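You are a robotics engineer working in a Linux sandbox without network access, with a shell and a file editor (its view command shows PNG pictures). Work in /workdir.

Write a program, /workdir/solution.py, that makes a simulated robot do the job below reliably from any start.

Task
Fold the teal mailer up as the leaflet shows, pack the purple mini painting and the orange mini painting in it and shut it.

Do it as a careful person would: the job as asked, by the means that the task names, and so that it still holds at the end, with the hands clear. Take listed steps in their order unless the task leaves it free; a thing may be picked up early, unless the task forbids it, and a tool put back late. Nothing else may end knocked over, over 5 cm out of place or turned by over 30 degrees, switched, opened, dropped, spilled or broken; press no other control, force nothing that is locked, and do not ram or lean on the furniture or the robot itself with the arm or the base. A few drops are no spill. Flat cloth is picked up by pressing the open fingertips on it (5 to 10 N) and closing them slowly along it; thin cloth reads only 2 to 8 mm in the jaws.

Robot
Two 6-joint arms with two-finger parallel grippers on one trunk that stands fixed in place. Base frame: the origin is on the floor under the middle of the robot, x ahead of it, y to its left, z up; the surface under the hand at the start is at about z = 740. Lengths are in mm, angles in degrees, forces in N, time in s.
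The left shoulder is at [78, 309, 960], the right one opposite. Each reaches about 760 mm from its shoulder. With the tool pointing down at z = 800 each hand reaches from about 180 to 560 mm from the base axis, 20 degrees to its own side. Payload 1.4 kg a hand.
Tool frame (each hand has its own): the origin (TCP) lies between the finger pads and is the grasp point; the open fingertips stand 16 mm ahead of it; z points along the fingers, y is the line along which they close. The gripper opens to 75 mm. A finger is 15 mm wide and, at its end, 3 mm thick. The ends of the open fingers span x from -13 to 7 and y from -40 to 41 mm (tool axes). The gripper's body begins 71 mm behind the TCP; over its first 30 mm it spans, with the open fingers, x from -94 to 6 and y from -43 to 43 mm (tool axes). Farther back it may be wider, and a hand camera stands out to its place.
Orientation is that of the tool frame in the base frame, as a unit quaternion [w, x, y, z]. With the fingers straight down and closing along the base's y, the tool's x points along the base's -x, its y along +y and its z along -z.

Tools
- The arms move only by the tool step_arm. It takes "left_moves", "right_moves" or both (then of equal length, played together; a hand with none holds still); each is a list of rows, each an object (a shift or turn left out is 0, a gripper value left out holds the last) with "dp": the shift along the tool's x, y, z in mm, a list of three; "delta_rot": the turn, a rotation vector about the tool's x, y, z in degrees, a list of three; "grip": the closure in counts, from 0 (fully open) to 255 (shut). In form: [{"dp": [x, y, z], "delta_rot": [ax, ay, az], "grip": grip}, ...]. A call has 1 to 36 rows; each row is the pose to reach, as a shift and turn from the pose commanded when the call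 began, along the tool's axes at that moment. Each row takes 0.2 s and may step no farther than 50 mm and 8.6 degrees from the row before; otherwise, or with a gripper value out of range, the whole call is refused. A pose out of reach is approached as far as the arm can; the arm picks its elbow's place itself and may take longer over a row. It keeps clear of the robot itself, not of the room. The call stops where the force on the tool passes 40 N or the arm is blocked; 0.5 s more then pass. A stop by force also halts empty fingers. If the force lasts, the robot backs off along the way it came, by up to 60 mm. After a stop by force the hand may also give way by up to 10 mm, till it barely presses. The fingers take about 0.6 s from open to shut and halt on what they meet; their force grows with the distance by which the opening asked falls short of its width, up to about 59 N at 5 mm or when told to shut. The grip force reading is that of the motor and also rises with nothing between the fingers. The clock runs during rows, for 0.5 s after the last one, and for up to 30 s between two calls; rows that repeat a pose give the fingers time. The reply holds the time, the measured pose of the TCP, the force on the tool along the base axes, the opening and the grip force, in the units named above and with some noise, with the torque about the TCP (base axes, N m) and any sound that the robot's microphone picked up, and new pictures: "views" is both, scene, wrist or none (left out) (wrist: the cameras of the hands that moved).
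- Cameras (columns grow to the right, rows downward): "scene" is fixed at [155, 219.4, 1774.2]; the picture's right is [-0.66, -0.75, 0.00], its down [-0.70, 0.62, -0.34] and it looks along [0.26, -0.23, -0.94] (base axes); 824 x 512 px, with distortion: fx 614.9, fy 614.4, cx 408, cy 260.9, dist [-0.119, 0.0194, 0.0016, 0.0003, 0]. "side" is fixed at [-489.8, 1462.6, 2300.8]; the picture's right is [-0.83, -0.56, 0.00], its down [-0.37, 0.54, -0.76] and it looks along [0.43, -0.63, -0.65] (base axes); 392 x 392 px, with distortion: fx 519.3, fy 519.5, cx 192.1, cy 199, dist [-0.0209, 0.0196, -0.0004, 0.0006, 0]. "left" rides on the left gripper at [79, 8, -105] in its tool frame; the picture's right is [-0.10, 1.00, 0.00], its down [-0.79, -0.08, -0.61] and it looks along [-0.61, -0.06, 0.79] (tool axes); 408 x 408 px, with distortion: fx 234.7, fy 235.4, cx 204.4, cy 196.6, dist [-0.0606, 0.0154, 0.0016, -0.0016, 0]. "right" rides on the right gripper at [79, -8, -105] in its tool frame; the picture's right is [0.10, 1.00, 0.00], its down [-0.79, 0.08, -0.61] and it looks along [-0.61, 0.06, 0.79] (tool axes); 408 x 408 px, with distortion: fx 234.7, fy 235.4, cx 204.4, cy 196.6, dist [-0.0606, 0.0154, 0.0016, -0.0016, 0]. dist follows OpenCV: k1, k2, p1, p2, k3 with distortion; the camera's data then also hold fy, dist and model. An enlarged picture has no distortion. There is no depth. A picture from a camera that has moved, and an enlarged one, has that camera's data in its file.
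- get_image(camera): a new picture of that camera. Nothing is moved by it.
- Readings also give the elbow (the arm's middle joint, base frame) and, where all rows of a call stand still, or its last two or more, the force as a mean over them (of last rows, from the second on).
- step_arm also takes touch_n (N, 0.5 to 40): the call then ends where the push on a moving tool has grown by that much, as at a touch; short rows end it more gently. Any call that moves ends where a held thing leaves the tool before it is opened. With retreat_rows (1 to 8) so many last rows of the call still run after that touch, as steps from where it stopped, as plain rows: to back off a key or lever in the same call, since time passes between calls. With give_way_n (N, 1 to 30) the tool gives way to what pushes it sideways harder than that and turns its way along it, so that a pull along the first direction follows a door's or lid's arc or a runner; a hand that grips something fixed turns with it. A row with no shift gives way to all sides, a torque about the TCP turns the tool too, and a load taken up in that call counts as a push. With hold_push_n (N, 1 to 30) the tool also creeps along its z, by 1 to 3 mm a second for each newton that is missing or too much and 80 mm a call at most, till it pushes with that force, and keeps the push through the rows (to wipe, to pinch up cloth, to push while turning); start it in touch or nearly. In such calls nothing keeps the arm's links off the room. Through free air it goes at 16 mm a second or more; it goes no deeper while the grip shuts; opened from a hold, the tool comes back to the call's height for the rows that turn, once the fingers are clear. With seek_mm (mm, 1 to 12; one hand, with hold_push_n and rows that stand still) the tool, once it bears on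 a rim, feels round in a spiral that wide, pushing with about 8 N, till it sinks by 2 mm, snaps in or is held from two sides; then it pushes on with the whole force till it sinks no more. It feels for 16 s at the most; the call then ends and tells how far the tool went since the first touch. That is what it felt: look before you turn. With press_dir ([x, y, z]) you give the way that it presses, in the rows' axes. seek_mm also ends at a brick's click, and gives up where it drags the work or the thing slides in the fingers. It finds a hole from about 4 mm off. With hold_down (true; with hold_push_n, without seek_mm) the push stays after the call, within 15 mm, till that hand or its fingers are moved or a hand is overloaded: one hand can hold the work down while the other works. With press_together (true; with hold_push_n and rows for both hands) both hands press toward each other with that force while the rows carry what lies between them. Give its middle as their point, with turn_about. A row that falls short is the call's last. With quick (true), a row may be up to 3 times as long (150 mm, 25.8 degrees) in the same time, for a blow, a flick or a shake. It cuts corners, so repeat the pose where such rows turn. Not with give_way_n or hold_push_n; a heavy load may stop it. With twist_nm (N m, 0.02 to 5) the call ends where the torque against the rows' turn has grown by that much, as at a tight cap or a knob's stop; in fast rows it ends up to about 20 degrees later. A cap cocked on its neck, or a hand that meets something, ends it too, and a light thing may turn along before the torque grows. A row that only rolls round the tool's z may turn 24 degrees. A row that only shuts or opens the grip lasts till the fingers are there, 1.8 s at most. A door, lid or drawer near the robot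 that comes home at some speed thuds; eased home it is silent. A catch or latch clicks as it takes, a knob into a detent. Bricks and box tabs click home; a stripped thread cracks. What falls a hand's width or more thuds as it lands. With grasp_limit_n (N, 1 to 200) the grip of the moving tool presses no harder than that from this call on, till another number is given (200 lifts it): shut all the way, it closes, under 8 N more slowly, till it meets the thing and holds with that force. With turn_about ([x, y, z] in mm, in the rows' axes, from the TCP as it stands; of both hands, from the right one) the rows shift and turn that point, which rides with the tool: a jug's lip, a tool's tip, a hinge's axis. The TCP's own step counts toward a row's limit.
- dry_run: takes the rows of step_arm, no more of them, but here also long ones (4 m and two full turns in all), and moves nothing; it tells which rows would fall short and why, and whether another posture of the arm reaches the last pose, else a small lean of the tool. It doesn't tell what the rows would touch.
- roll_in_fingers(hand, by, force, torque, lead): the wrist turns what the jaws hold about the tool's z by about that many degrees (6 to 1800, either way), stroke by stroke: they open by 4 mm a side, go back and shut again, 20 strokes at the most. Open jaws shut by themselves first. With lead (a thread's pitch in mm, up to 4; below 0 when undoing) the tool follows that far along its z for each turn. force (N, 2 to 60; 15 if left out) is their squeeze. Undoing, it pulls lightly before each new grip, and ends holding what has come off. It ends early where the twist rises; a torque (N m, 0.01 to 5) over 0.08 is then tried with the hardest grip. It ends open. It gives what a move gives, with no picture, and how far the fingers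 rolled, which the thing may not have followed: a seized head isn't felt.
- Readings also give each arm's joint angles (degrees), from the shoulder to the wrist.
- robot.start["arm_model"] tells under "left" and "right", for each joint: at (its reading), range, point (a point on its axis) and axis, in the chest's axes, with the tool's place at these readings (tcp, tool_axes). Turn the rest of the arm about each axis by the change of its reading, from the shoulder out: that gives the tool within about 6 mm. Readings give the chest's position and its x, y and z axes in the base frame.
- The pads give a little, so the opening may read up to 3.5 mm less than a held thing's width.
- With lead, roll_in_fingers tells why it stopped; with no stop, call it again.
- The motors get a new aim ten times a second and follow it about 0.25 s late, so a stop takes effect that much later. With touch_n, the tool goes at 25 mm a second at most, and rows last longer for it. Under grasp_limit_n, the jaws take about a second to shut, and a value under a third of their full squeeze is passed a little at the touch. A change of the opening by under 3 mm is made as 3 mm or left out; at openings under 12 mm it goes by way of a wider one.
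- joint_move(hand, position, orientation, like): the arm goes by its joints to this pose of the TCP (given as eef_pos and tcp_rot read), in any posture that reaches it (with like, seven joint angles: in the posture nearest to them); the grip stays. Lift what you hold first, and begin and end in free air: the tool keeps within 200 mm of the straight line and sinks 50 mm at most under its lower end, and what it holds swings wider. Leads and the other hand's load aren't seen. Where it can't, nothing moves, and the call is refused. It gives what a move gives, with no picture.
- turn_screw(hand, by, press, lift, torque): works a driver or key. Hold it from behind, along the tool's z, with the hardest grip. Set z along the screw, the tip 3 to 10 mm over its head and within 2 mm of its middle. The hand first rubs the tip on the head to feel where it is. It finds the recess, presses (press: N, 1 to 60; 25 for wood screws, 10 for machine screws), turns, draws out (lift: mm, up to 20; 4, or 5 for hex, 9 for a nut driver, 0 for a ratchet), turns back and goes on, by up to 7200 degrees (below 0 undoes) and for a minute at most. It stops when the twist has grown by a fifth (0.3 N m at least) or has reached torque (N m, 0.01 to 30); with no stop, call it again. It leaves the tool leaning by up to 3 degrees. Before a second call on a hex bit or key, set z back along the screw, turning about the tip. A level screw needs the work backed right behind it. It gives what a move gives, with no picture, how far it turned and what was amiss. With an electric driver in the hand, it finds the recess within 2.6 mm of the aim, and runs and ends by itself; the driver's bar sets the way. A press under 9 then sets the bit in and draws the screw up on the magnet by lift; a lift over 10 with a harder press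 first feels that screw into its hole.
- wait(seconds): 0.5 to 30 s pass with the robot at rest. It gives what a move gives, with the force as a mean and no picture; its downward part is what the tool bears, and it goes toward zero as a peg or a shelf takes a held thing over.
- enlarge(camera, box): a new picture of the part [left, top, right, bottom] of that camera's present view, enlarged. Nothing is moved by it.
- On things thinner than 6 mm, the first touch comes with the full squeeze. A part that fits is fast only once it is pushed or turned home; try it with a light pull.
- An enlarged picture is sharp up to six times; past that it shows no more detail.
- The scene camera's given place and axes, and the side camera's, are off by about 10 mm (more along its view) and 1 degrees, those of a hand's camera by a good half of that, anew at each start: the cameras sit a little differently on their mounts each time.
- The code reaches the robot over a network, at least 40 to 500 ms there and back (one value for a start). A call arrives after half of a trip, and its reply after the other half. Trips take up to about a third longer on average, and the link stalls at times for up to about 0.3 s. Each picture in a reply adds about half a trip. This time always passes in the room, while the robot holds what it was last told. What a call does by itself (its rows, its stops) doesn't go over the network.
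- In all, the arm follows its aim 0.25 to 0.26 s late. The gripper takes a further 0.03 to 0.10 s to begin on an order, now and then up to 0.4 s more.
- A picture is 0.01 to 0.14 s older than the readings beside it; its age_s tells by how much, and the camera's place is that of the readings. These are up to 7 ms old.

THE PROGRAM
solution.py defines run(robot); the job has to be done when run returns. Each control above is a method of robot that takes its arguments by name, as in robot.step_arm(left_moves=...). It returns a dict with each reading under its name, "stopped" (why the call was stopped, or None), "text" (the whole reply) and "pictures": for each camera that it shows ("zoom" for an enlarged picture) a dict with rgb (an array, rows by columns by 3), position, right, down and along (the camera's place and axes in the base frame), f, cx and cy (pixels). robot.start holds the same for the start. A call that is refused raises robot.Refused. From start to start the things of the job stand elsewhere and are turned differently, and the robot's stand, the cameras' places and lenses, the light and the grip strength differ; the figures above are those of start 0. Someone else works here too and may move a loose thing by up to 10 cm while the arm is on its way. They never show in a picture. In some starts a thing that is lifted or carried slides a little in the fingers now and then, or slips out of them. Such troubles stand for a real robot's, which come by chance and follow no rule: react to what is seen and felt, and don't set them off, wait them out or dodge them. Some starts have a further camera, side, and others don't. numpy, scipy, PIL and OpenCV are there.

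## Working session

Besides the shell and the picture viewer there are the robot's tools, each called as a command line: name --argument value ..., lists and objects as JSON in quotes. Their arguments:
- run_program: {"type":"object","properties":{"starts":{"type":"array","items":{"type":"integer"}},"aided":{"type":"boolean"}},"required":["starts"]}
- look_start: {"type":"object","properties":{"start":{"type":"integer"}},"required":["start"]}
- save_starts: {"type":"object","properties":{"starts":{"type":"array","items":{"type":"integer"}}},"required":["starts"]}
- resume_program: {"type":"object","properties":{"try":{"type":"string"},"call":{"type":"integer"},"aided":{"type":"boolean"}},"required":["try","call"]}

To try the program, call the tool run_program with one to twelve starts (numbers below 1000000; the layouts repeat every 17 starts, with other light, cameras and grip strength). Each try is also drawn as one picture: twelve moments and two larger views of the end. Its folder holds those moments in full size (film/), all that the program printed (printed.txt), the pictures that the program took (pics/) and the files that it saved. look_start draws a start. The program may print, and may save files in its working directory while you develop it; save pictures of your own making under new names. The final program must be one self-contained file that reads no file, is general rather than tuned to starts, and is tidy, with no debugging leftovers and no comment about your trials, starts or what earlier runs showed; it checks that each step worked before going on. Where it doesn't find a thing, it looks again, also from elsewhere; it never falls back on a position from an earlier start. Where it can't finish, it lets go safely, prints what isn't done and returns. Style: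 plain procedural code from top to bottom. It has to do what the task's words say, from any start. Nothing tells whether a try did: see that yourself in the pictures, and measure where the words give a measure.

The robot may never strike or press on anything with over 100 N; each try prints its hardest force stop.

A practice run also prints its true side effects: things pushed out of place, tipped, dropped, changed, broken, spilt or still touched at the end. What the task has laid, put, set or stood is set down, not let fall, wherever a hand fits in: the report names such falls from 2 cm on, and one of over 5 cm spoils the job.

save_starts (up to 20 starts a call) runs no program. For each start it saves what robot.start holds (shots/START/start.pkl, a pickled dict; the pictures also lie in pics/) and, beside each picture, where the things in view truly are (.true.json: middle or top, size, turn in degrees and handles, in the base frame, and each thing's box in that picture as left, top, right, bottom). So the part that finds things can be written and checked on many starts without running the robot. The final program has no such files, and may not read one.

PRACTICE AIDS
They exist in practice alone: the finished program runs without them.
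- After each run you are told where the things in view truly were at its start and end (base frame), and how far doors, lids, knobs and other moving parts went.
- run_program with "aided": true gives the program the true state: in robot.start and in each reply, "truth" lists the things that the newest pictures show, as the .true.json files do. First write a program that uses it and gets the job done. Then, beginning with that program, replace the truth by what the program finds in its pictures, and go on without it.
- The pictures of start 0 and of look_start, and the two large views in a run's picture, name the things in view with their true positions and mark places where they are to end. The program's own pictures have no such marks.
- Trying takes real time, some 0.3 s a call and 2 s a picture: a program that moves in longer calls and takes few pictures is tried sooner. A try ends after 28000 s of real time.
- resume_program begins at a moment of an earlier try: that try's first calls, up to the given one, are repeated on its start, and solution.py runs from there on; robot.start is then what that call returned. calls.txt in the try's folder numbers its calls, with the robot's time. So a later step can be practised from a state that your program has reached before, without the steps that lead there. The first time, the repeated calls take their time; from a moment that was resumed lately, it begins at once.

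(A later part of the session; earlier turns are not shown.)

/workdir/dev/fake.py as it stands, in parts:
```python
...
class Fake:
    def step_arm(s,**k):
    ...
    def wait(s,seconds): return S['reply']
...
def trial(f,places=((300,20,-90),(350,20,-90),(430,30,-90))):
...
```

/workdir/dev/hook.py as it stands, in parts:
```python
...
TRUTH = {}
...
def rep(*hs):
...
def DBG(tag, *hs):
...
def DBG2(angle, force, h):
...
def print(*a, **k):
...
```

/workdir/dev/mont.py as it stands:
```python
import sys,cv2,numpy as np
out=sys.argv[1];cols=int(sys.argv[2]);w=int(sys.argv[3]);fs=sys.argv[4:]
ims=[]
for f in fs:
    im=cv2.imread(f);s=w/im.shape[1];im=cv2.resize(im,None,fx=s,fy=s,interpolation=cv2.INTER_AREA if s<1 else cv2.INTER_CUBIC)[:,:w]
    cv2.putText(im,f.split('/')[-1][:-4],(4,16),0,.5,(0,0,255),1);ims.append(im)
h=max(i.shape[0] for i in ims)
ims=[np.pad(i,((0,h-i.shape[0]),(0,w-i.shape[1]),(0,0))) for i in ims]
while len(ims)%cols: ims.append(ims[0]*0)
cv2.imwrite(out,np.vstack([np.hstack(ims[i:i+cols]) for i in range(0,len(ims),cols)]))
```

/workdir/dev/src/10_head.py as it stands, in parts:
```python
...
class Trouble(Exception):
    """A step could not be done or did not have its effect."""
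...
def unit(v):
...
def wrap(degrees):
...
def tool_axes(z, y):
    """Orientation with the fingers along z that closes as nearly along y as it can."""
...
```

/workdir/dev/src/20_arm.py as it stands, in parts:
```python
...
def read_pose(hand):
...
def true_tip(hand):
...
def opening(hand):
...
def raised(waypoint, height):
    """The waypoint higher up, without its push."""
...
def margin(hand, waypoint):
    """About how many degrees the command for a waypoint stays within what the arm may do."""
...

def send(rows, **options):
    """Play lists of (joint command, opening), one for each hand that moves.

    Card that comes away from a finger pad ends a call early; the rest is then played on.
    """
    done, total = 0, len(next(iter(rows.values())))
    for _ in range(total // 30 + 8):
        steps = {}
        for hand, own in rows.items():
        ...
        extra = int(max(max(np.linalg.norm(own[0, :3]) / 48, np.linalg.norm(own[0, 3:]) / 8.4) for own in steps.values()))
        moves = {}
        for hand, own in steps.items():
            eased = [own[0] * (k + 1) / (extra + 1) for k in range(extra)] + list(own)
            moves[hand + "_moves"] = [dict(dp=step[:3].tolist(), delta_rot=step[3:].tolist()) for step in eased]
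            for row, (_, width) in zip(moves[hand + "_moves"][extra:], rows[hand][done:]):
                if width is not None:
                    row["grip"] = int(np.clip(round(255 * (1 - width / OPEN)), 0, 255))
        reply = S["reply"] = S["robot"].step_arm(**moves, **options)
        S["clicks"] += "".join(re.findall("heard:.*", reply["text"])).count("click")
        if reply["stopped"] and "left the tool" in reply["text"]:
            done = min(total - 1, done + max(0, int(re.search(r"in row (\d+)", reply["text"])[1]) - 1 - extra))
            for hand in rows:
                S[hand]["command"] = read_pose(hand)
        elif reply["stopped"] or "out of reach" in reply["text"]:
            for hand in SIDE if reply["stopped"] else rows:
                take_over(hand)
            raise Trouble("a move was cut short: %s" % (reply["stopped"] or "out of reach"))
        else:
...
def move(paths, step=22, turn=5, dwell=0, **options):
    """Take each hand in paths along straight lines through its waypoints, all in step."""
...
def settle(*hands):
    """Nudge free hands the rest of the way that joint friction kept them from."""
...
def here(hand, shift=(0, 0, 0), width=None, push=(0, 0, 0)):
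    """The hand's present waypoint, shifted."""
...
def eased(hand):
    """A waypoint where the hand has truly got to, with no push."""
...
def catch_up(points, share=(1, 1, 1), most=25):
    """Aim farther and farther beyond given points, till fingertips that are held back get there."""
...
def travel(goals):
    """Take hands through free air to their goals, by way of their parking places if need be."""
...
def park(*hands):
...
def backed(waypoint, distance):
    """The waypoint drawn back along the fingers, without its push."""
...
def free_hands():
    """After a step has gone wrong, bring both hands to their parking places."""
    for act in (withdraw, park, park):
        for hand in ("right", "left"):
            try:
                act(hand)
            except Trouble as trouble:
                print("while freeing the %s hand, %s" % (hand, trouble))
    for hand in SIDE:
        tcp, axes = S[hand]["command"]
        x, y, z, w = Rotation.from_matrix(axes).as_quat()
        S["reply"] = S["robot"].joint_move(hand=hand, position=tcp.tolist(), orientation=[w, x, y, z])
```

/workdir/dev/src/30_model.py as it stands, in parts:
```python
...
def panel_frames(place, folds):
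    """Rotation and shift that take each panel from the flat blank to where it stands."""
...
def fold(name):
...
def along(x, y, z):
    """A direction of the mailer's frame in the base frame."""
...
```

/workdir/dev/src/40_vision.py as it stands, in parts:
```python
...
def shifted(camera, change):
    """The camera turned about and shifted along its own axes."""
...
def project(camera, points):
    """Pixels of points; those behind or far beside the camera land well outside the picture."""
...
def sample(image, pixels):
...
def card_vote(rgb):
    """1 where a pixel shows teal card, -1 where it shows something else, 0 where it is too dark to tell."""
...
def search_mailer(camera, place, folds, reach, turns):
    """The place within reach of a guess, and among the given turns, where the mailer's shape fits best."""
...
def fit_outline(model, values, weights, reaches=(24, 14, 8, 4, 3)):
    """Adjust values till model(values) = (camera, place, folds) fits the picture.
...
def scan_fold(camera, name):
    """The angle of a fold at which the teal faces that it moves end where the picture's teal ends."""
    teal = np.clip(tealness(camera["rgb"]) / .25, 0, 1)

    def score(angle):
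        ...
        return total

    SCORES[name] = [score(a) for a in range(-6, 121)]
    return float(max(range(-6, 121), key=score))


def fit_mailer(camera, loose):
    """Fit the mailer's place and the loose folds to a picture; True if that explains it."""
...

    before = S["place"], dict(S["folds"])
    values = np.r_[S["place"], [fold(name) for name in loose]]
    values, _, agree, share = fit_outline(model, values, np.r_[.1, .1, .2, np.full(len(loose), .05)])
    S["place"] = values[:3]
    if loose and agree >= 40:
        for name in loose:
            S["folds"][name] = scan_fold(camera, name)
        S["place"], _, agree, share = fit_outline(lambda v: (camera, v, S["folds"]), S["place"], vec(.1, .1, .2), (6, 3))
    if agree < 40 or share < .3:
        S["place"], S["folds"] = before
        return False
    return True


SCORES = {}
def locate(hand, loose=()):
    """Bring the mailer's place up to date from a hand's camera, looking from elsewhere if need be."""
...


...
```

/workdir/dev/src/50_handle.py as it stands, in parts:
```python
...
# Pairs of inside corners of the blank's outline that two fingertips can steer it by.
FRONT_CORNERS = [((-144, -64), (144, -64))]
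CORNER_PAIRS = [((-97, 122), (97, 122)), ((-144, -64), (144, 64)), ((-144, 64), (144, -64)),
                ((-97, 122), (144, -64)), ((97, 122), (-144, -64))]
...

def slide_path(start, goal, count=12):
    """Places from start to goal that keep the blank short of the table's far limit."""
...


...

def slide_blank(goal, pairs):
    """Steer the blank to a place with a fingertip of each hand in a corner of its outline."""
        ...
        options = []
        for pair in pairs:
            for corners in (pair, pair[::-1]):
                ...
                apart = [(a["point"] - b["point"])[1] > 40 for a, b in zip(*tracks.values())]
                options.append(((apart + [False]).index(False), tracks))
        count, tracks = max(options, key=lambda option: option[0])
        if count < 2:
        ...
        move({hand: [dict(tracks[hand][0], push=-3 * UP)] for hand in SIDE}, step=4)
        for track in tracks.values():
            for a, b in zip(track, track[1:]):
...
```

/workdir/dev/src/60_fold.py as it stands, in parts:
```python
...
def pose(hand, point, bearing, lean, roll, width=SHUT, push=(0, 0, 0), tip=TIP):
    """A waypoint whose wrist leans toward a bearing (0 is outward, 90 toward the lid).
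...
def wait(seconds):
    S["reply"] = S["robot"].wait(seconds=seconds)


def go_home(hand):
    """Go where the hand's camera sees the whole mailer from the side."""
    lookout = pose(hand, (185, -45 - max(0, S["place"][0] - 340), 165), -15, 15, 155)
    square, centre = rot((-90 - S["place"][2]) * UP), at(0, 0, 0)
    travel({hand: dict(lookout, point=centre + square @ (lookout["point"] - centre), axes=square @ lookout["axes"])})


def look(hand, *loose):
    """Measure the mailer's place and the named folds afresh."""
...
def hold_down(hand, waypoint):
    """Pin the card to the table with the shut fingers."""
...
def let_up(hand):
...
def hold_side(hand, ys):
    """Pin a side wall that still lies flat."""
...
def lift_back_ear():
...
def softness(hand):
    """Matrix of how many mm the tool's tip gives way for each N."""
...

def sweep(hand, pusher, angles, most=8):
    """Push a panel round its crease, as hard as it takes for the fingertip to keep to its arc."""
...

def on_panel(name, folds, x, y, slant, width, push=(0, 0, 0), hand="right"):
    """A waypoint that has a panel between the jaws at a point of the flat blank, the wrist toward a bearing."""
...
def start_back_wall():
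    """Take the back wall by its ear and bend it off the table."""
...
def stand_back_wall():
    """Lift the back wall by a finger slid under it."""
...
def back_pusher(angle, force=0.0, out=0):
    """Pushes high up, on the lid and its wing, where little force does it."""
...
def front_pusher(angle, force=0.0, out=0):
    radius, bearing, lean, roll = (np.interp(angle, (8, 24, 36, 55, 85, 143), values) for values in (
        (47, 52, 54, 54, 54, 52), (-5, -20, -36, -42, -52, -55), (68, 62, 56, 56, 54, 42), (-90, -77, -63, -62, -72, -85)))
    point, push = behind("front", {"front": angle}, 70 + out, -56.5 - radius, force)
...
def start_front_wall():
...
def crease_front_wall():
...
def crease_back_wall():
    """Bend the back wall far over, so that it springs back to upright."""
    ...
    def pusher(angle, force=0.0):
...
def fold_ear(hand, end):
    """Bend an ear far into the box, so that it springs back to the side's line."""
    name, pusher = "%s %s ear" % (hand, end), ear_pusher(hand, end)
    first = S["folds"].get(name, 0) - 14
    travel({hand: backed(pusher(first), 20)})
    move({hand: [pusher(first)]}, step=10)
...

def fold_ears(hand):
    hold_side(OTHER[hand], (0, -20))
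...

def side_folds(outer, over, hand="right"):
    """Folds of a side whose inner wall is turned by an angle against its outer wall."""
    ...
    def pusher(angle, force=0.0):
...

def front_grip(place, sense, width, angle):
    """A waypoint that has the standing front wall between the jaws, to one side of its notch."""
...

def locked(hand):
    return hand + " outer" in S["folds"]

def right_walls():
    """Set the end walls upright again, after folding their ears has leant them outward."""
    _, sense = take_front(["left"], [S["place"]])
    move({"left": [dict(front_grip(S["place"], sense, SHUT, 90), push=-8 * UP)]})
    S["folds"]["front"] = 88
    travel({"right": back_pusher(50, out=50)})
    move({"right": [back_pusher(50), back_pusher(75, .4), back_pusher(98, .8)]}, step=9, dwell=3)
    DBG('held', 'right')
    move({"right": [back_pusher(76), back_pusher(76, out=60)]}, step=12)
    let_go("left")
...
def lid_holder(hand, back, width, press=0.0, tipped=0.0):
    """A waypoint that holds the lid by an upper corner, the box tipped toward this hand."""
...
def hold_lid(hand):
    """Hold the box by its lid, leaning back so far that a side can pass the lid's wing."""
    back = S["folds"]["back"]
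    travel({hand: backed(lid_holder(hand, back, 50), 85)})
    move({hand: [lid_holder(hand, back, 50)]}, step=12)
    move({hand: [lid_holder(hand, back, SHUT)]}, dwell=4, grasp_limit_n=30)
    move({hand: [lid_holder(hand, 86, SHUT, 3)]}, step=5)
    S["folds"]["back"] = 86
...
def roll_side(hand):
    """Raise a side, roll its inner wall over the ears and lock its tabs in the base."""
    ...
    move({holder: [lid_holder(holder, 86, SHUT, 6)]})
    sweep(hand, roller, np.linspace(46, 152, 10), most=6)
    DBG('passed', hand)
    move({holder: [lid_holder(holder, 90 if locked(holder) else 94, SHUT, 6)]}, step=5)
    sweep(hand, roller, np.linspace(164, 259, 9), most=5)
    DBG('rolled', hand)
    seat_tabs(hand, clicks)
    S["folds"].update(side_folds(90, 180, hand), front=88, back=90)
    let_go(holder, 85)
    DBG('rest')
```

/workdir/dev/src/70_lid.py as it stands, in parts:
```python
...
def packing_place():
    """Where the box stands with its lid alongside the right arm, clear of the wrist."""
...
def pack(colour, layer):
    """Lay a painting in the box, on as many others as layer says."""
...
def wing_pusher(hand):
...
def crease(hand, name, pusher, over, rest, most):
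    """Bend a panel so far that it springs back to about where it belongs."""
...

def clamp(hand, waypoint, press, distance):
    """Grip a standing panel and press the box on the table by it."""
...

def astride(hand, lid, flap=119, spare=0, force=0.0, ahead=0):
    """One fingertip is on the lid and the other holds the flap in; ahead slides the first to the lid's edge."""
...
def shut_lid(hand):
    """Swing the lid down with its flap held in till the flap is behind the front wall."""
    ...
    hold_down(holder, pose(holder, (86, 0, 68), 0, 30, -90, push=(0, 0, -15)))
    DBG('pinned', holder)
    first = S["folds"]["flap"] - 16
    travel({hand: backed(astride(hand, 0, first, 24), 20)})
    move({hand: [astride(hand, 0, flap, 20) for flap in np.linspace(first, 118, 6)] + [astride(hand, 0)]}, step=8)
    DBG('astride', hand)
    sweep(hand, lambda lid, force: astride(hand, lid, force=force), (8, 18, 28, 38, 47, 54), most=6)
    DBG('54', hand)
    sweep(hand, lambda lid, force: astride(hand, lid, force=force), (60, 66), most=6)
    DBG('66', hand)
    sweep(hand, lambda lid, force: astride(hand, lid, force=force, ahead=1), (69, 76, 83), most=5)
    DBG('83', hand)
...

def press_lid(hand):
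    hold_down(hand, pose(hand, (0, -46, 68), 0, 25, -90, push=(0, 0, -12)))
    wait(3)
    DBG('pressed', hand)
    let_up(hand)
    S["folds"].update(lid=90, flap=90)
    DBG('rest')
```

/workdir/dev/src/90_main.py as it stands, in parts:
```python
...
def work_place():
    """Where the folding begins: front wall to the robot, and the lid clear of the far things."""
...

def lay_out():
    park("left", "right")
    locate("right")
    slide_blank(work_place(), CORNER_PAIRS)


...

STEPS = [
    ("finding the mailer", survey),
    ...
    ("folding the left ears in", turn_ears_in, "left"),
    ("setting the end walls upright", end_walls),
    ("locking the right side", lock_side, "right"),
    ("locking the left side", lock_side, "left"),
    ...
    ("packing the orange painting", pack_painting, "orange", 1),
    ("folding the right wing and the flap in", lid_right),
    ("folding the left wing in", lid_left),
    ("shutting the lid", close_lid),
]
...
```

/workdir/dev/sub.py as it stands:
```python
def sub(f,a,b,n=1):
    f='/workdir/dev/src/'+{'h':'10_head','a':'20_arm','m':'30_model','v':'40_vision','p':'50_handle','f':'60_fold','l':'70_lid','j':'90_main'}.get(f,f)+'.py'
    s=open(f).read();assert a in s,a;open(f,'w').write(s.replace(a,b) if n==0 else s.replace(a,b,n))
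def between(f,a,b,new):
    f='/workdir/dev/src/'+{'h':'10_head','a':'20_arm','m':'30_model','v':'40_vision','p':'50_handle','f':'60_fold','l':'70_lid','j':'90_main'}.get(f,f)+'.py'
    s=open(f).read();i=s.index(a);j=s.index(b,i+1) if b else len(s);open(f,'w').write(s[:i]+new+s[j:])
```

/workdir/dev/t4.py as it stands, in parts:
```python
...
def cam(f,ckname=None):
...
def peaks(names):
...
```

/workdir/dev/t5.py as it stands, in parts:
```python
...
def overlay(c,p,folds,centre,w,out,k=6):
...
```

```bash
cd /workdir/runs; for r in 055 056 066 070; do echo $r $(ls ${r}_start11/pics | grep right.png | tr '\n' ' '); done; grep -h " T[0-9]" 055_start11/printed.txt | tail -2; grep -h " T[0-9]" 056_start11/printed.txt | head -2;  grep -h " T[0-9]" 066_start11/printed.txt | tail -3; ls 066_start11/pics | grep left.png;  grep -h " T[0-9]" 063_start11/printed.txt | tail -1; ls 063_start11/pics | grep "left.png\|right.png"
```

```text
055 501_right.png 503_right.png 523_right.png
056 502_right.png 551_right.png
066 705_right.png 715_right.png 725_right.png 774_right.png
070 813_right.png 849_right.png 864_right.png
  T827 pinch box [258.0, -20.0, 742.0] -45.0 0 BW=51 FW=92 LBE=90 LFE=91 LWTp=1 L=-2 RBE=84 RFE=92 RIW=1 TF=-1
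  T842 inner box [263.0, -18.0, 742.0] -46.0 0 BW=60 FW=87 LBE=90 LFE=90 LWTp=1 L=-2 RBE=84 RFE=92 RIW=1 RLW=-2 RWTp=-1 TF=-1
  T804 tipped box [359.0, 16.0, 752.0] -91.0 6 BW=78 FW=89 LBE=90 LFE=90 LOW=5 LWTp=1 L=1 RBE=84 RFE=92 RIW=1 RLW=-2 RWTp=1 TF=-1
  T810 in box [359.0, 15.0, 742.0] -91.0 0 BW=78 FW=90 LBE=90 LFE=90 LOW=1 LWTp=1 L=1 RBE=84 RFE=92 RIW=7 RLW=-2 ROW=15 RWTp=8 TF=-1
  T1200 clamp box [357.0, 12.0, 742.0] -91.0 0 BW=90 FW=90 LBE=90 LFE=90 LIW=97 LOW=90 LWTp=82 RBE=90 RFE=90 RIW=99 RLW=85 ROW=90 RWTp=80 TF=66
  T1228 held box [357.0, 13.0, 741.0] -91.0 0 BW=88 FW=90 LBE=90 LFE=90 LIW=97 LLW=158 LOW=90 LWTp=82 L=-5 RBE=90 RFE=90 RIW=99 RLW=85 ROW=90 RWTp=80 TF=66
  T1233 rest box [357.0, 13.0, 742.0] -91.0 0 BW=89 FW=90 LBE=90 LFE=90 LIW=97 LLW=92 LOW=90 LWTp=82 RBE=90 RFE=90 RIW=99 RLW=85 ROW=90 RWTp=80 TF=66
807_left.png
  T947 rest box [359.0, 13.0, 741.0] -91.0 0 BW=90 FW=89 LBE=90 LFE=90 LIW=97 LOW=90 LWTp=82 RBE=90 RFE=90 RIW=99 ROW=90 RWTp=80
623_right.png
```

```bash
cd /workdir/dev; cat > t6.py <<'EOF'
from t5 import *
ears={'right back ear':84,'right front ear':92,'left back ear':90,'left front ear':90}
box={'front':89,'back':90,**{k:90 for k in ears},**side_folds(90,180,'left'),**side_folds(90,180,'right')}
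for i,(f,place,tf,start) in enumerate([
  ('055_start11/pics/501_right',(359,15,-91),{'back':78,'front':80,**ears},{'front':84,'back':84,'right back ear':90,'right front ear':90,'left back ear':90,'left front ear':90}),
  ('066_start11/pics/774_right',(357,12,-91),{**box,'right wing':85,'flap':66},{'lid':0,'flap':63,'right wing':92,'left wing':0}),
  ('066_start11/pics/807_left',(355,1,-89),{**box,'right wing':85,'flap':66,'left wing':92},{'lid':0,'flap':63,'right wing':92,'left wing':92}),
  ('070_start11/pics/813_right',(355,1,-89),{**box,'right wing':85,'flap':66,'left wing':92},{'lid':0,'flap':63,'right wing':92,'left wing':92}),
  ('070_start11/pics/849_right',(355,1,-89),{**box,'back':91,'lid':82,'right wing':89,'flap':97,'left wing':92},{'lid':82}),
  ('070_start11/pics/864_right',(355,1,-89),{**box,'back':91,'lid':91,'right wing':89,'flap':88,'left wing':92},{'lid':90}),
  ('063_start11/pics/623_right',(359,13,-91),box,{'front':88,'back':90,'right outer':90,'left outer':90,'right inner':90,'left inner':90}),
  ]):
    c=cam('../runs/'+f+'.png');p=vec(*place)
    r=search_mailer(c,p,tf,40,range(-8,9,4))[1];turn=rot([0,0,p[2]-r[2]]);c=dict(c,axes=turn@c['axes'],position=turn@(c['position']-vec(*r[:2],0))+vec(*p[:2],0))
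    v,_,a,s=fit_outline(lambda v:(shifted(c,v),p,tf),np.zeros(6),.02);c=shifted(c,v)
    S['place']=p+(3,-3,1);S['folds']=dict(tf,**start);t=time.time();ok=fit_mailer(c,list(start))
    print(f,a,round(s,2),ok,S['place']-p,{n:(round(S['folds'][n]),tf.get(n,0)) for n in start},peaks(start))
    overlay(c,S['place'],[(S['folds'],(0,0,255))],at(0,10,50),95,f'/tmp/o{i}.png',3)
EOF
python3 t6.py;  python3 mont.py /tmp/m.png 3 570 /tmp/o[0-5].png
```

```text
055_start11/pics/501_right 217 0.69 True [ 0. -0.  0.] {'front': (86, 80), 'back': (78, 78), 'right back ear': (83, 84), 'right front ear': (100, 92), 'left back ear': (99, 90), 'left front ear': (81, 90)} {'front': '52 vs 13@74', 'back': '108 vs 10@87', 'right bac': '24 vs 14@74', 'right fro': '22 vs 14@109', 'left back': '10 vs 6@108', 'left fron': '12 vs 11@90'}
066_start11/pics/774_right 347 0.83 True [ 1. -0. -0.] {'lid': (1, 0), 'flap': (64, 66), 'right wing': (82, 85), 'left wing': (-2, 0)} {'lid': '97 vs 35@110', 'flap': '76 vs 29@75', 'right win': '31 vs 21@73', 'left wing': '16 vs -3@7'}
066_start11/pics/807_left 318 0.84 True [-1.  0. -1.] {'lid': (-1, 0), 'flap': (68, 66), 'right wing': (83, 85), 'left wing': (91, 92)} {'lid': '110 vs 23@108', 'flap': '69 vs 34@116', 'right win': '26 vs 24@74', 'left wing': '31 vs 24@82'}
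070_start11/pics/813_right 333 0.76 True [ 1. -0.  0.] {'lid': (1, 0), 'flap': (64, 66), 'right wing': (81, 85), 'left wing': (96, 92)} {'lid': '96 vs 22@112', 'flap': '68 vs 25@83', 'right win': '28 vs 21@72', 'left wing': '16 vs 13@62'}
070_start11/pics/849_right 318 0.92 True [-0.  0.  0.] {'lid': (83, 82)} {'lid': '77 vs 74@92'}
070_start11/pics/864_right 303 0.86 True [ 0.  0. -0.] {'lid': (96, 91)} {'lid': '82 vs 51@85'}
063_start11/pics/623_right 281 0.84 True [-0. -0.  0.] {'front': (99, 89), 'back': (90, 90), 'right outer': (94, 90), 'left outer': (29, 90), 'right inner': (96, np.float64(90.0)), 'left inner': (98, np.float64(90.0))} {'front': '40 vs 32@108', 'back': '120 vs 16@81', 'right out': '50 vs 49@120', 'left oute': '75 vs 53@92', 'right inn': '18 vs 7@-5', 'left inne': '39 vs 38@107'}
```

View /tmp/m.png

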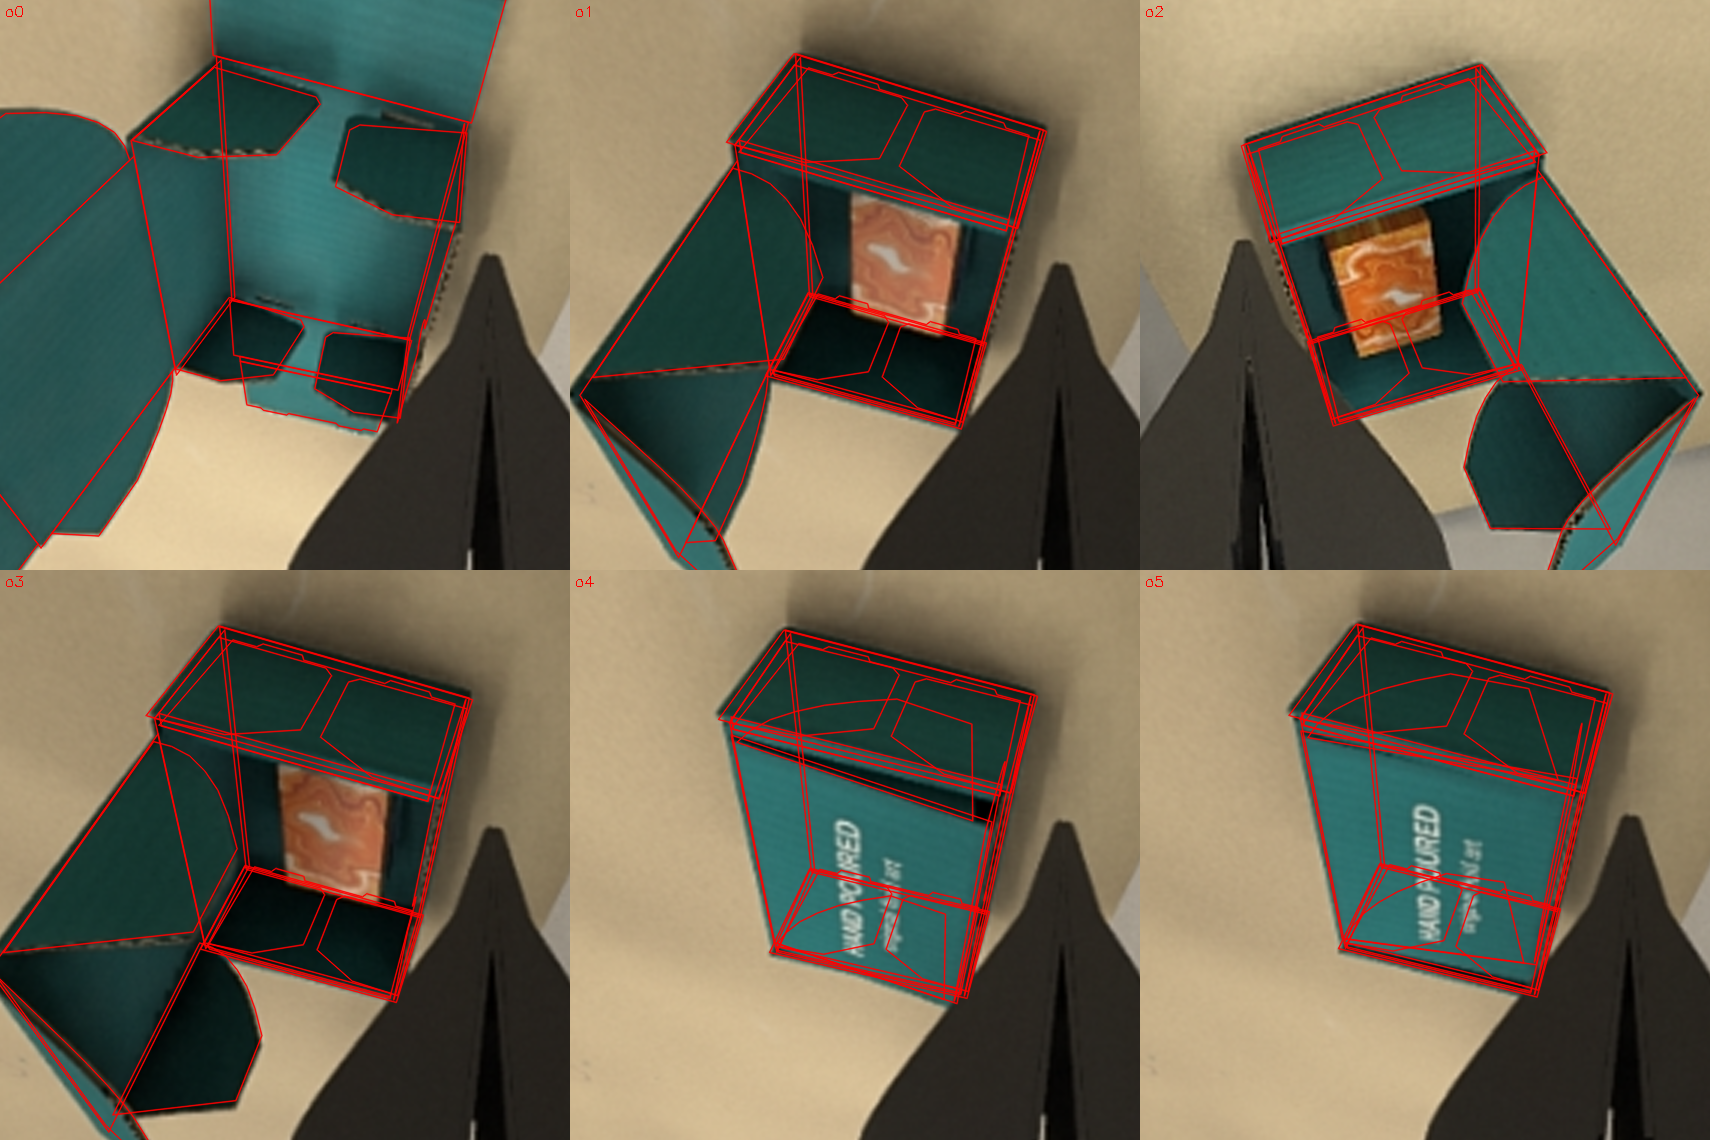

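```bash
cd /workdir/dev; rm -f ../solution.py; python3 - <<'EOF'
from sub import *
sub('v','    SCORES[name] = [score(a) for a in range(-6, 121)]\n','')
sub('v','SCORES = {}\n','')
sub('v','''def locate(hand''','''def shows_card(camera, points):
    """Whether a camera sees teal card at most of the given points of the mailer's frame."""
    pixels = project(camera, vec(*(at(*point) for point in points)))
    return card_vote(sample(camera["rgb"], pixels[None])).mean() > 0


def locate(hand''')
# --- one place for calls
sub('a','''def send(rows''','''def call(control, **arguments):
    """Use one of the robot's controls, keeping its readings and counting the clicks that it heard."""
    reply = S["reply"] = getattr(S["robot"], control)(**arguments)
    S["clicks"] += "".join(re.findall("heard:.*", reply["text"])).count("click")
    return reply


def send(rows''')
sub('a','''        reply = S["reply"] = S["robot"].step_arm(**moves, **options)
        S["clicks"] += "".join(re.findall("heard:.*", reply["text"])).count("click")
''','''        reply = call("step_arm", **moves, **options)
''')
sub('a','S["reply"] = S["robot"].joint_move(hand=hand,','call("joint_move", hand=hand,')
sub('f','S["reply"] = S["robot"].wait(seconds=seconds)','call("wait", seconds=seconds)')

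# --- sweep
between('f','def sweep(','def on_panel(','''def sweep(hand, pusher, angles, most=8, slack=5):
    """Push a panel round its crease, as hard as it takes for the fingertip to keep to its arc.

    The fingertip may stick to the card within slack of its place before it is dragged along.
    """
    force, drag = 1.0, np.zeros(3)
    for angle in angles:
        for _ in range(3):
            waypoint = pusher(angle, 1)
            normal = unit(waypoint["push"])
            drag -= normal * (normal @ drag)
            drag *= min(1 - slack / 15, (1 + .6 * force) / (np.linalg.norm(drag) + 1e-6))
            move({hand: [dict(waypoint, push=force * normal + drag)]}, step=6)
            lag = waypoint["point"] - true_tip(hand)
            behind_by = lag @ normal
            aside = lag - behind_by * normal
            lag -= aside * min(1, slack / (np.linalg.norm(aside) + 1e-6))
            more = .7 * np.linalg.solve(softness(hand) + np.eye(3), lag)
            force, drag = np.clip(force + more @ normal, 0, most), drag + more
            DBG2(angle, force, hand)
            if behind_by < 5 or force == most:
                break
        if behind_by > 25:
            raise Trouble("a panel would not give way")


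''')
sub('f','np.linspace(46, 152, 10), most=6)','np.linspace(46, 152, 10), most=6, slack=0)')
sub('f','np.linspace(164, 259, 9), most=5)','np.linspace(164, 259, 9), most=5, slack=0)')
sub('l','(8, 18, 28, 38, 47, 54), most=6)','(8, 18, 28, 38, 47, 54), most=6, slack=0)')
sub('l','(60, 66), most=6)','(60, 66), most=6, slack=0)')
sub('l','(69, 76, 83), most=5)','(69, 76, 83), most=5, slack=0)')
sub('f','(47, 52, 54, 54, 54, 52)','(47, 52, 54, 53, 49, 47)')

# --- dragging
sub('f','''    square, centre = rot((-90 - S["place"][2]) * UP), at(0, 0, 0)
    travel({hand: dict(lookout, point=centre + square @ (lookout["point"] - centre), axes=square @ lookout["axes"])})
''','''    travel({hand: carried(lookout, vec(*S["place"][:2], -90))})
''')
sub('f','''def go_home(''','''def carried(waypoint, place):
    """The waypoint as it would be if the mailer stood at another place."""
    turn = rot((place[2] - S["place"][2]) * UP)
    return dict(waypoint, point=vec(*place[:2], TABLE) + turn @ (waypoint["point"] - at(0, 0, 0)), axes=turn @ waypoint["axes"])


def go_home(''')
between('f','def front_grip(','def locked(','''def clamp(hand, waypoint, distance, squeeze=GRIP):
    """Close the jaws on a standing panel, coming from a distance along the fingers."""
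    travel({hand: backed(waypoint, distance)})
    move({hand: [waypoint]}, step=12)
    move({hand: [dict(waypoint, width=SHUT)]}, dwell=4, grasp_limit_n=squeeze)
    if opening(hand) < .8:
        raise Trouble("the %s hand missed the card" % hand)


def bear_down(hand, press):
    """Press the mailer on the table by the panel that the hand holds."""
    move({hand: [here(hand, push=-press * UP)]})


def let_go(hand, distance=50, rise=0):
    move({hand: [dict(eased(hand), width=32)]}, dwell=2, grasp_limit_n=200)
    move({hand: [raised(backed(here(hand), distance), rise)]})


def front_grip(hands, places):
    """A hand that can follow the standing front wall to all the places, and its grip beside the notch."""
    axes, shift = panel_frames(S["place"], {"front": np.clip(fold("front"), 76, 87)})["front"]
    options = [(hand, way(axes @ vec(-28 * sense, -98, HALF) + shift, tool_axes(axes[:, 1], sense * axes[:, 2]), 40))
               for hand in hands for sense in (1, -1)]
    return max(options, key=lambda option: min(margin(option[0], raised(carried(option[1], place), z))
                                               for place in places for z in (0, 40)))


def is_near(goal):
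    change = goal - S["place"]
    return abs(change[0]) < 8 and abs(change[1]) < 22 and abs(wrap(change[2])) < 5


def shift_mailer(goal, hands=SIDE):
    """Slide the mailer to a place by its front wall, or by the back wall's ear while the front wall is down."""
    for _ in range(5):
        if is_near(goal):
            return
        places = np.linspace(S["place"], vec(*goal[:2], S["place"][2] + wrap(goal[2] - S["place"][2])), 6)
        if fold("front") > 50:
            hand, grasp = front_grip(hands, places)
        else:
            folds = {"back": fold("back"), "right back ear": np.clip(fold("right back ear"), 20, 35)}
            hand, grasp = "right", on_panel("right back ear", folds, 114, 92, 10, 36)
        park(OTHER[hand])
        clamp(hand, grasp, 50)
        path = [dict(carried(grasp, place), width=SHUT, push=-UP) for place in places]
        move({hand: path}, step=8)
        catch_up({hand: path[-1]["point"]}, (1, 1, 0), 15)
        let_go(hand)
        S["place"] = places[-1]
        look(hand, *([] if locked("right") else ["front", "back"]))
    raise Trouble("the mailer could not be slid into place")


''')
between('f','def right_walls(','    travel({"right": back_pusher(50','''def right_walls():
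    """Set the end walls upright again, after folding their ears has leant them outward."""
    _, grasp = front_grip(["left"], [S["place"]])
    park("right")
    clamp("left", grasp, 45)
    turn, hinge = rot(along(-1, 0, 0) * (90 - np.clip(fold("front"), 76, 87))), at(0, -56.5, HALF)
    move({"left": [way(hinge + turn @ (grasp["point"] - hinge), turn @ grasp["axes"], SHUT, -8 * UP)]})
    S["folds"]["front"] = 88
''')
between('f','    back = S["folds"]["back"]\n    travel({hand: backed(lid_holder','    move({hand: [lid_holder(hand, 86, SHUT, 3)]','''    clamp(hand, lid_holder(hand, fold("back"), 50), 85, 30)
''')
sub('f','''    S["folds"].update(side_folds(90, 180, hand), front=88, back=90)
''','''    if S["clicks"] > clicks:
        S["folds"].update(side_folds(90, 180, hand), front=88, back=90)
''')
between('f','def fold_ears(','def side_folds(','')
between('l','def clamp(hand','def astride(','')
sub('l','''    DBG('pinned', holder)
    first = S["folds"]["flap"] - 16
    travel({hand: backed(astride(hand, 0, first, 24), 20)})
    move({hand: [astride(hand, 0, flap, 20) for flap in np.linspace(first, 118, 6)] + [astride(hand, 0)]}, step=8)
    DBG('astride', hand)
    sweep(hand, lambda lid, force: astride(hand, lid, force=force), (8, 18, 28, 38, 47, 54), most=6, slack=0)
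''','''    start, first = np.clip(fold("lid"), 0, 40), fold("flap") - 16
    travel({hand: backed(astride(hand, start, first, 24), 20)})
    move({hand: [astride(hand, start, flap, 20) for flap in np.linspace(first, 118, 6)] + [astride(hand, start)]}, step=8)
    DBG('astride', hand)
    sweep(hand, lambda lid, force: astride(hand, lid, force=force), np.linspace(start + 8, 54, 6), most=6, slack=0)
''')
sub('l','''    first = S["folds"].get(name, 0) - 14
    travel({hand: backed(pusher(first), 20)})''','''    first = fold(name) - 14
    travel({hand: backed(pusher(first), 20)})''')

# --- sliding the flat blank: land a little outside the corners
sub('p','FRONT_CORNERS = [((-144, -64), (144, -64))]\n','')
sub('p','def slide_blank(goal, pairs):','def slide_blank(goal):')
sub('p','for pair in pairs:','for pair in CORNER_PAIRS:')
sub('p','''                options.append(((apart + [False]).index(False), tracks))
        count, tracks = max(''','''                options.append(((apart + [False]).index(False), tracks, corners))
        count, tracks, corners = max(''')
between('p','        before = S["place"]\n        travel({hand: raised(tracks','        for track in tracks.values():','''        before = S["place"]
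        landings = {hand: dict(tracks[hand][0], point=tracks[hand][0]["point"] + along(*corner_mouth(*corner), 0))
                    for hand, corner in zip(SIDE, corners)}
        travel({hand: raised(landings[hand], 50) for hand in SIDE})
        locate("right")
        if np.linalg.norm(S["place"] - before) > 4:
            continue
        move({hand: [raised(landings[hand], 10)] for hand in SIDE})
        settle(*SIDE)
        move({hand: [dict(landings[hand], push=-3 * UP), dict(tracks[hand][0], push=-3 * UP)] for hand in SIDE}, step=4)
        rep(*SIDE)
''')
sub('p','''def slide_path(''','''def corner_mouth(x, y):
    """The way from a corner of the outline to where a fingertip comes down with room to spare."""
    return np.sign((x, y)) * ((12, 4) if y > 100 else (6, 6))


def slide_path(''')
sub('p','''        locate("right")
    raise Trouble("the blank could''','''        locate("right")
        print('  slid', corners, count, path[count - 1], S['place'])
    raise Trouble("the blank could''')
sub('p','''def slide_blank(goal):
    """Steer the blank to a place with a fingertip of each hand in a corner of its outline."""
    for _ in range(6):''','''def slide_blank(goal):
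    """Steer the blank to a place with a fingertip of each hand in a corner of its outline."""
    for _ in range(8):''')

between('j','def lay_out','STEPS = [','''def folding_place():
    return vec(366, 20, -90)


def lay_out():
    park("left", "right")
    locate("right")
    slide_blank(work_place())


def raise_back_wall():
    for _ in range(8):
        look("right", "back", "right back ear")
        if fold("back") > 36:
            return
        if fold("back") > 12:
            stand_back_wall()
        elif fold("right back ear") > 11:
            start_back_wall()
        else:
            lift_back_ear()
    raise Trouble("the back wall would not come up")


def raise_front_wall():
    for _ in range(7):
        look("right", "front", "back", "right back ear")
        if fold("front") > 73:
            return
        if fold("front") < 50:
            shift_mailer(vec(max(393, S["table"]["near"] + 134), work_place()[1], -90))
        if fold("front") > 12:
            crease_front_wall()
        else:
            start_front_wall()
    raise Trouble("the front wall would not come up")


def finish_back_wall():
    for _ in range(4):
        look("right", "back", "right back ear")
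        if fold("back") > 72:
            return
        shift_mailer(folding_place())
        crease_back_wall()
    raise Trouble("the back wall would not stay up")


def turn_ears_in(hand):
    ears = {end: "%s %s ear" % (hand, end) for end in ("back", "front")}
    for _ in range(4):
        look(hand, "front", "back", *ears.values())
        ends = [end for end, name in ears.items() if fold(name) < 68]
        if not ends:
            return
        shift_mailer(folding_place())
        hold_side(OTHER[hand], (0, -20))
        for end in ends:
            fold_ear(hand, end)
        let_up(OTHER[hand])
    raise Trouble("the %s ears would not stay in" % hand)


def lock_side(hand):
    for _ in range(4):
        look(hand, *([] if locked(OTHER[hand]) or locked(hand) else ["front", "back"]))
        if locked(hand):
            beside = [(-SIDE[hand] * x, y, 10) for x in (115, 130, 145) for y in (-30, 0, 30)]
            if not shows_card(photo(hand), beside):
                return
            for name in side_folds(0, 0, hand):
                del S["folds"][name]
        shift_mailer(folding_place())
        if not locked(OTHER[hand]) and min(fold("front"), fold("back")) < 77:
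            right_walls()
            look(hand, "front", "back")
        roll_side(hand)
    raise Trouble("the %s side would not lock" % hand)


def pack_painting(colour, layer):
    look("right")
    shift_mailer(packing_place(), ["right"])
    print('  packed', pack(colour, layer))


def turn_wings_in():
    """Crease the right wing and the flap while the left hand holds the lid, then the left wing likewise."""
    for _ in range(6):
        look("right", "lid", "flap", "right wing", "left wing")
        if min(fold("right wing"), fold("left wing")) > 77 and fold("flap") > 50:
            return
        shift_mailer(folding_place(), ["right"])
        if fold("right wing") > 77 and fold("flap") > 50:
            park("left")
            clamp("right", pose("right", (30, -57, 44), 0, 46, -180, 32), 45, 40)
            bear_down("right", 14)
            crease("left", "left wing", wing_pusher("left"), 163, 92, 5.5)
            let_go("right", 10, 45)
            continue
        clamp("left", on_panel("lid", S["folds"], 62, 190, 20, 44, hand="left"), 85, 40)
        bear_down("left", 12)
        if fold("right wing") <= 77:
            crease("right", "right wing", wing_pusher("right"), 162, 92, 5.5)
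        if fold("flap") <= 50:
            crease("right", "flap", flap_pusher, 112, 63, 6)
        let_go("left", 85)
    raise Trouble("the lid's wings and flap would not stay in")


def close_lid():
    for _ in range(4):
        look("right", "lid")
        if fold("lid") > 72:
            if shows_card(photo("right"), [(x, -70, 30) for x in range(-40, 41, 10)]):
                raise Trouble("the flap is outside the front wall")
            if press_lid("right"):
                return
        else:
            locate("right", ["flap"])
            shift_mailer(folding_place(), ["right"])
            shut_lid("left")
    raise Trouble("the lid would not shut")


''')
sub('j','''    ("setting the end walls upright", end_walls),
''','')
sub('j','''    ("folding the right wing and the flap in", lid_right),
    ("folding the left wing in", lid_left),
''','''    ("folding the wings and the flap in", turn_wings_in),
''')
between('l','def press_lid',None,'''def press_lid(hand):
    """Press the lid home; True if it went level with the walls."""
    hold_down(hand, pose(hand, (0, -46, 68), 0, 25, -90, push=(0, 0, -12)))
    wait(2)
    DBG('pressed', hand)
    level = true_tip(hand)[2] < TABLE + 70
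    let_up(hand)
    S["folds"].update(lid=90, flap=90)
    DBG('rest')
    return level


''')
s=open('hook.py').read()
s+='''
_locate = locate; _photo = photo; _DUMP = []
def photo(name):
    c = _photo(name); S['lastcam'] = None; _LAST[name] = c; return c
_LAST = {}
def locate(hand, loose=()):
    before = S['place'].copy(), dict(S['folds'])
    try: _locate(hand, loose)
    finally:
        c = _LAST[hand]; _DUMP.append(dict(cam=dict(c, rgb=c['rgb'].astype(np.uint8)), before=before, after=(S['place'].copy(), dict(S['folds'])), loose=loose, t=S['reply']['clock'], hand=hand,
            truth={n: t.get('now', t.get('centre')) for n, t in TRUTH.items()}))
        _pk.dump(_DUMP[-1], open('loc%03d.pkl' % len(_DUMP), 'wb'))
'''
open('hook.py','w').write(s)
EOF
cat > fk.py <<'EOF'
from fake import *
import time,sys
clr.rep=clr.truth=clr.peek=clr.ck=clr.SEEN=lambda *a:None
Fake.stop=2.5
def full(): return {'front':89,'back':90,**{f'{h} {e} ear':90 for h in SIDE for e in ('front','back')},**side_folds(90,180,'left'),**side_folds(90,180,'right')}
def st(folds):
    S['folds']=folds
    for h in SIDE: S[h]['pose']=read_pose(h)
def drag():
    for b,e in ((40,20),(52,35)):
        p=S['place'];st({'back':b,'right back ear':e});look('right');shift_mailer(vec(430 if p[0]>360 else 393,30,-90));S['place']=p
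def front():
    st({'back':46,'right back ear':25});look('right');Fake.stop=58;start_front_wall();Fake.stop=2.5;look('right');crease_front_wall();look('right');shift_mailer(folding_place())
def back():
    st({'back':46,'right back ear':25,'front':82});look('right');crease_back_wall();look('right')
def walls():
    st({'back':62,'front':62,**{f'{h} {e} ear':90 for h in SIDE for e in ('front','back')}});look('right');right_walls();look('right');roll_side('right')
def ear():
    st({});look('right');Fake.stop=50;lift_back_ear();Fake.stop=2.5;look('right');start_back_wall();look('right');stand_back_wall();look('right')
P=lambda *xs:[(x,y,-90) for x,y in xs]
for f,ps in ((ear,P((295,0),(350,20),(380,45))),(drag,P((295,0),(350,45),(375,20))),(front,P((386,0),(400,45),(436,20))),(back,P((358,0),(366,20),(374,42))),(walls,P((358,0),(374,42)))):
    if len(sys.argv)<2 or f.__name__ in sys.argv: print('==',f.__name__);trial(f,ps)
EOF
python3 fk.py 2>&1 | cut -c1-420
```

```text
== ear
(295, 0, -90) {}
(350, 20, -90) {('right', 'pinch_up:1157', 'lift_back_ear:1214'): (1, array([ 40.,  86., -57.,  76., -26.,  45.])), ('right', 'pinch_up:1161', 'lift_back_ear:1214'): (1, array([ 40.,  86., -57.,  76., -26.,  45.]))}
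(380, 45, -90) {('right', 'pinch_up:1157', 'lift_back_ear:1214'): (1, array([ 31.,  87., -62.,  74., -12.,  33.])), ('right', 'pinch_up:1161', 'lift_back_ear:1214'): (1, array([ 31.,  87., -62.,  74., -12.,  33.])), ('right', 'pinch_up:1164', 'lift_back_ear:1214'): (2, array([ 30.,  74., -63.,  83.,  -5.,  31.]))}
== drag
(295, 0, -90) {}
(350, 45, -90) {}
(375, 20, -90) {}
== front
(386, 0, -90) {}
(400, 45, -90) {('right', 'pinch_up:1157', 'start_front_wall:1316'): (1, array([ 38.,  77., -41.,  74.,  26., -60.])), ('right', 'pinch_up:1161', 'start_front_wall:1316'): (1, array([ 38.,  77., -41.,  74.,  26., -60.]))}
(436, 20, -90) {('right', 'pinch_up:1157', 'start_front_wall:1316'): (1, array([ 34.,  78., -43.,  75.,  23., -62.])), ('right', 'pinch_up:1161', 'start_front_wall:1316'): (1, array([ 34.,  78., -43.,  75.,  23., -62.]))}
== back
(358, 0, -90) {}
(366, 20, -90) {}
(374, 42, -90) {}
== walls
(358, 0, -90) {}
(374, 42, -90) {}
```

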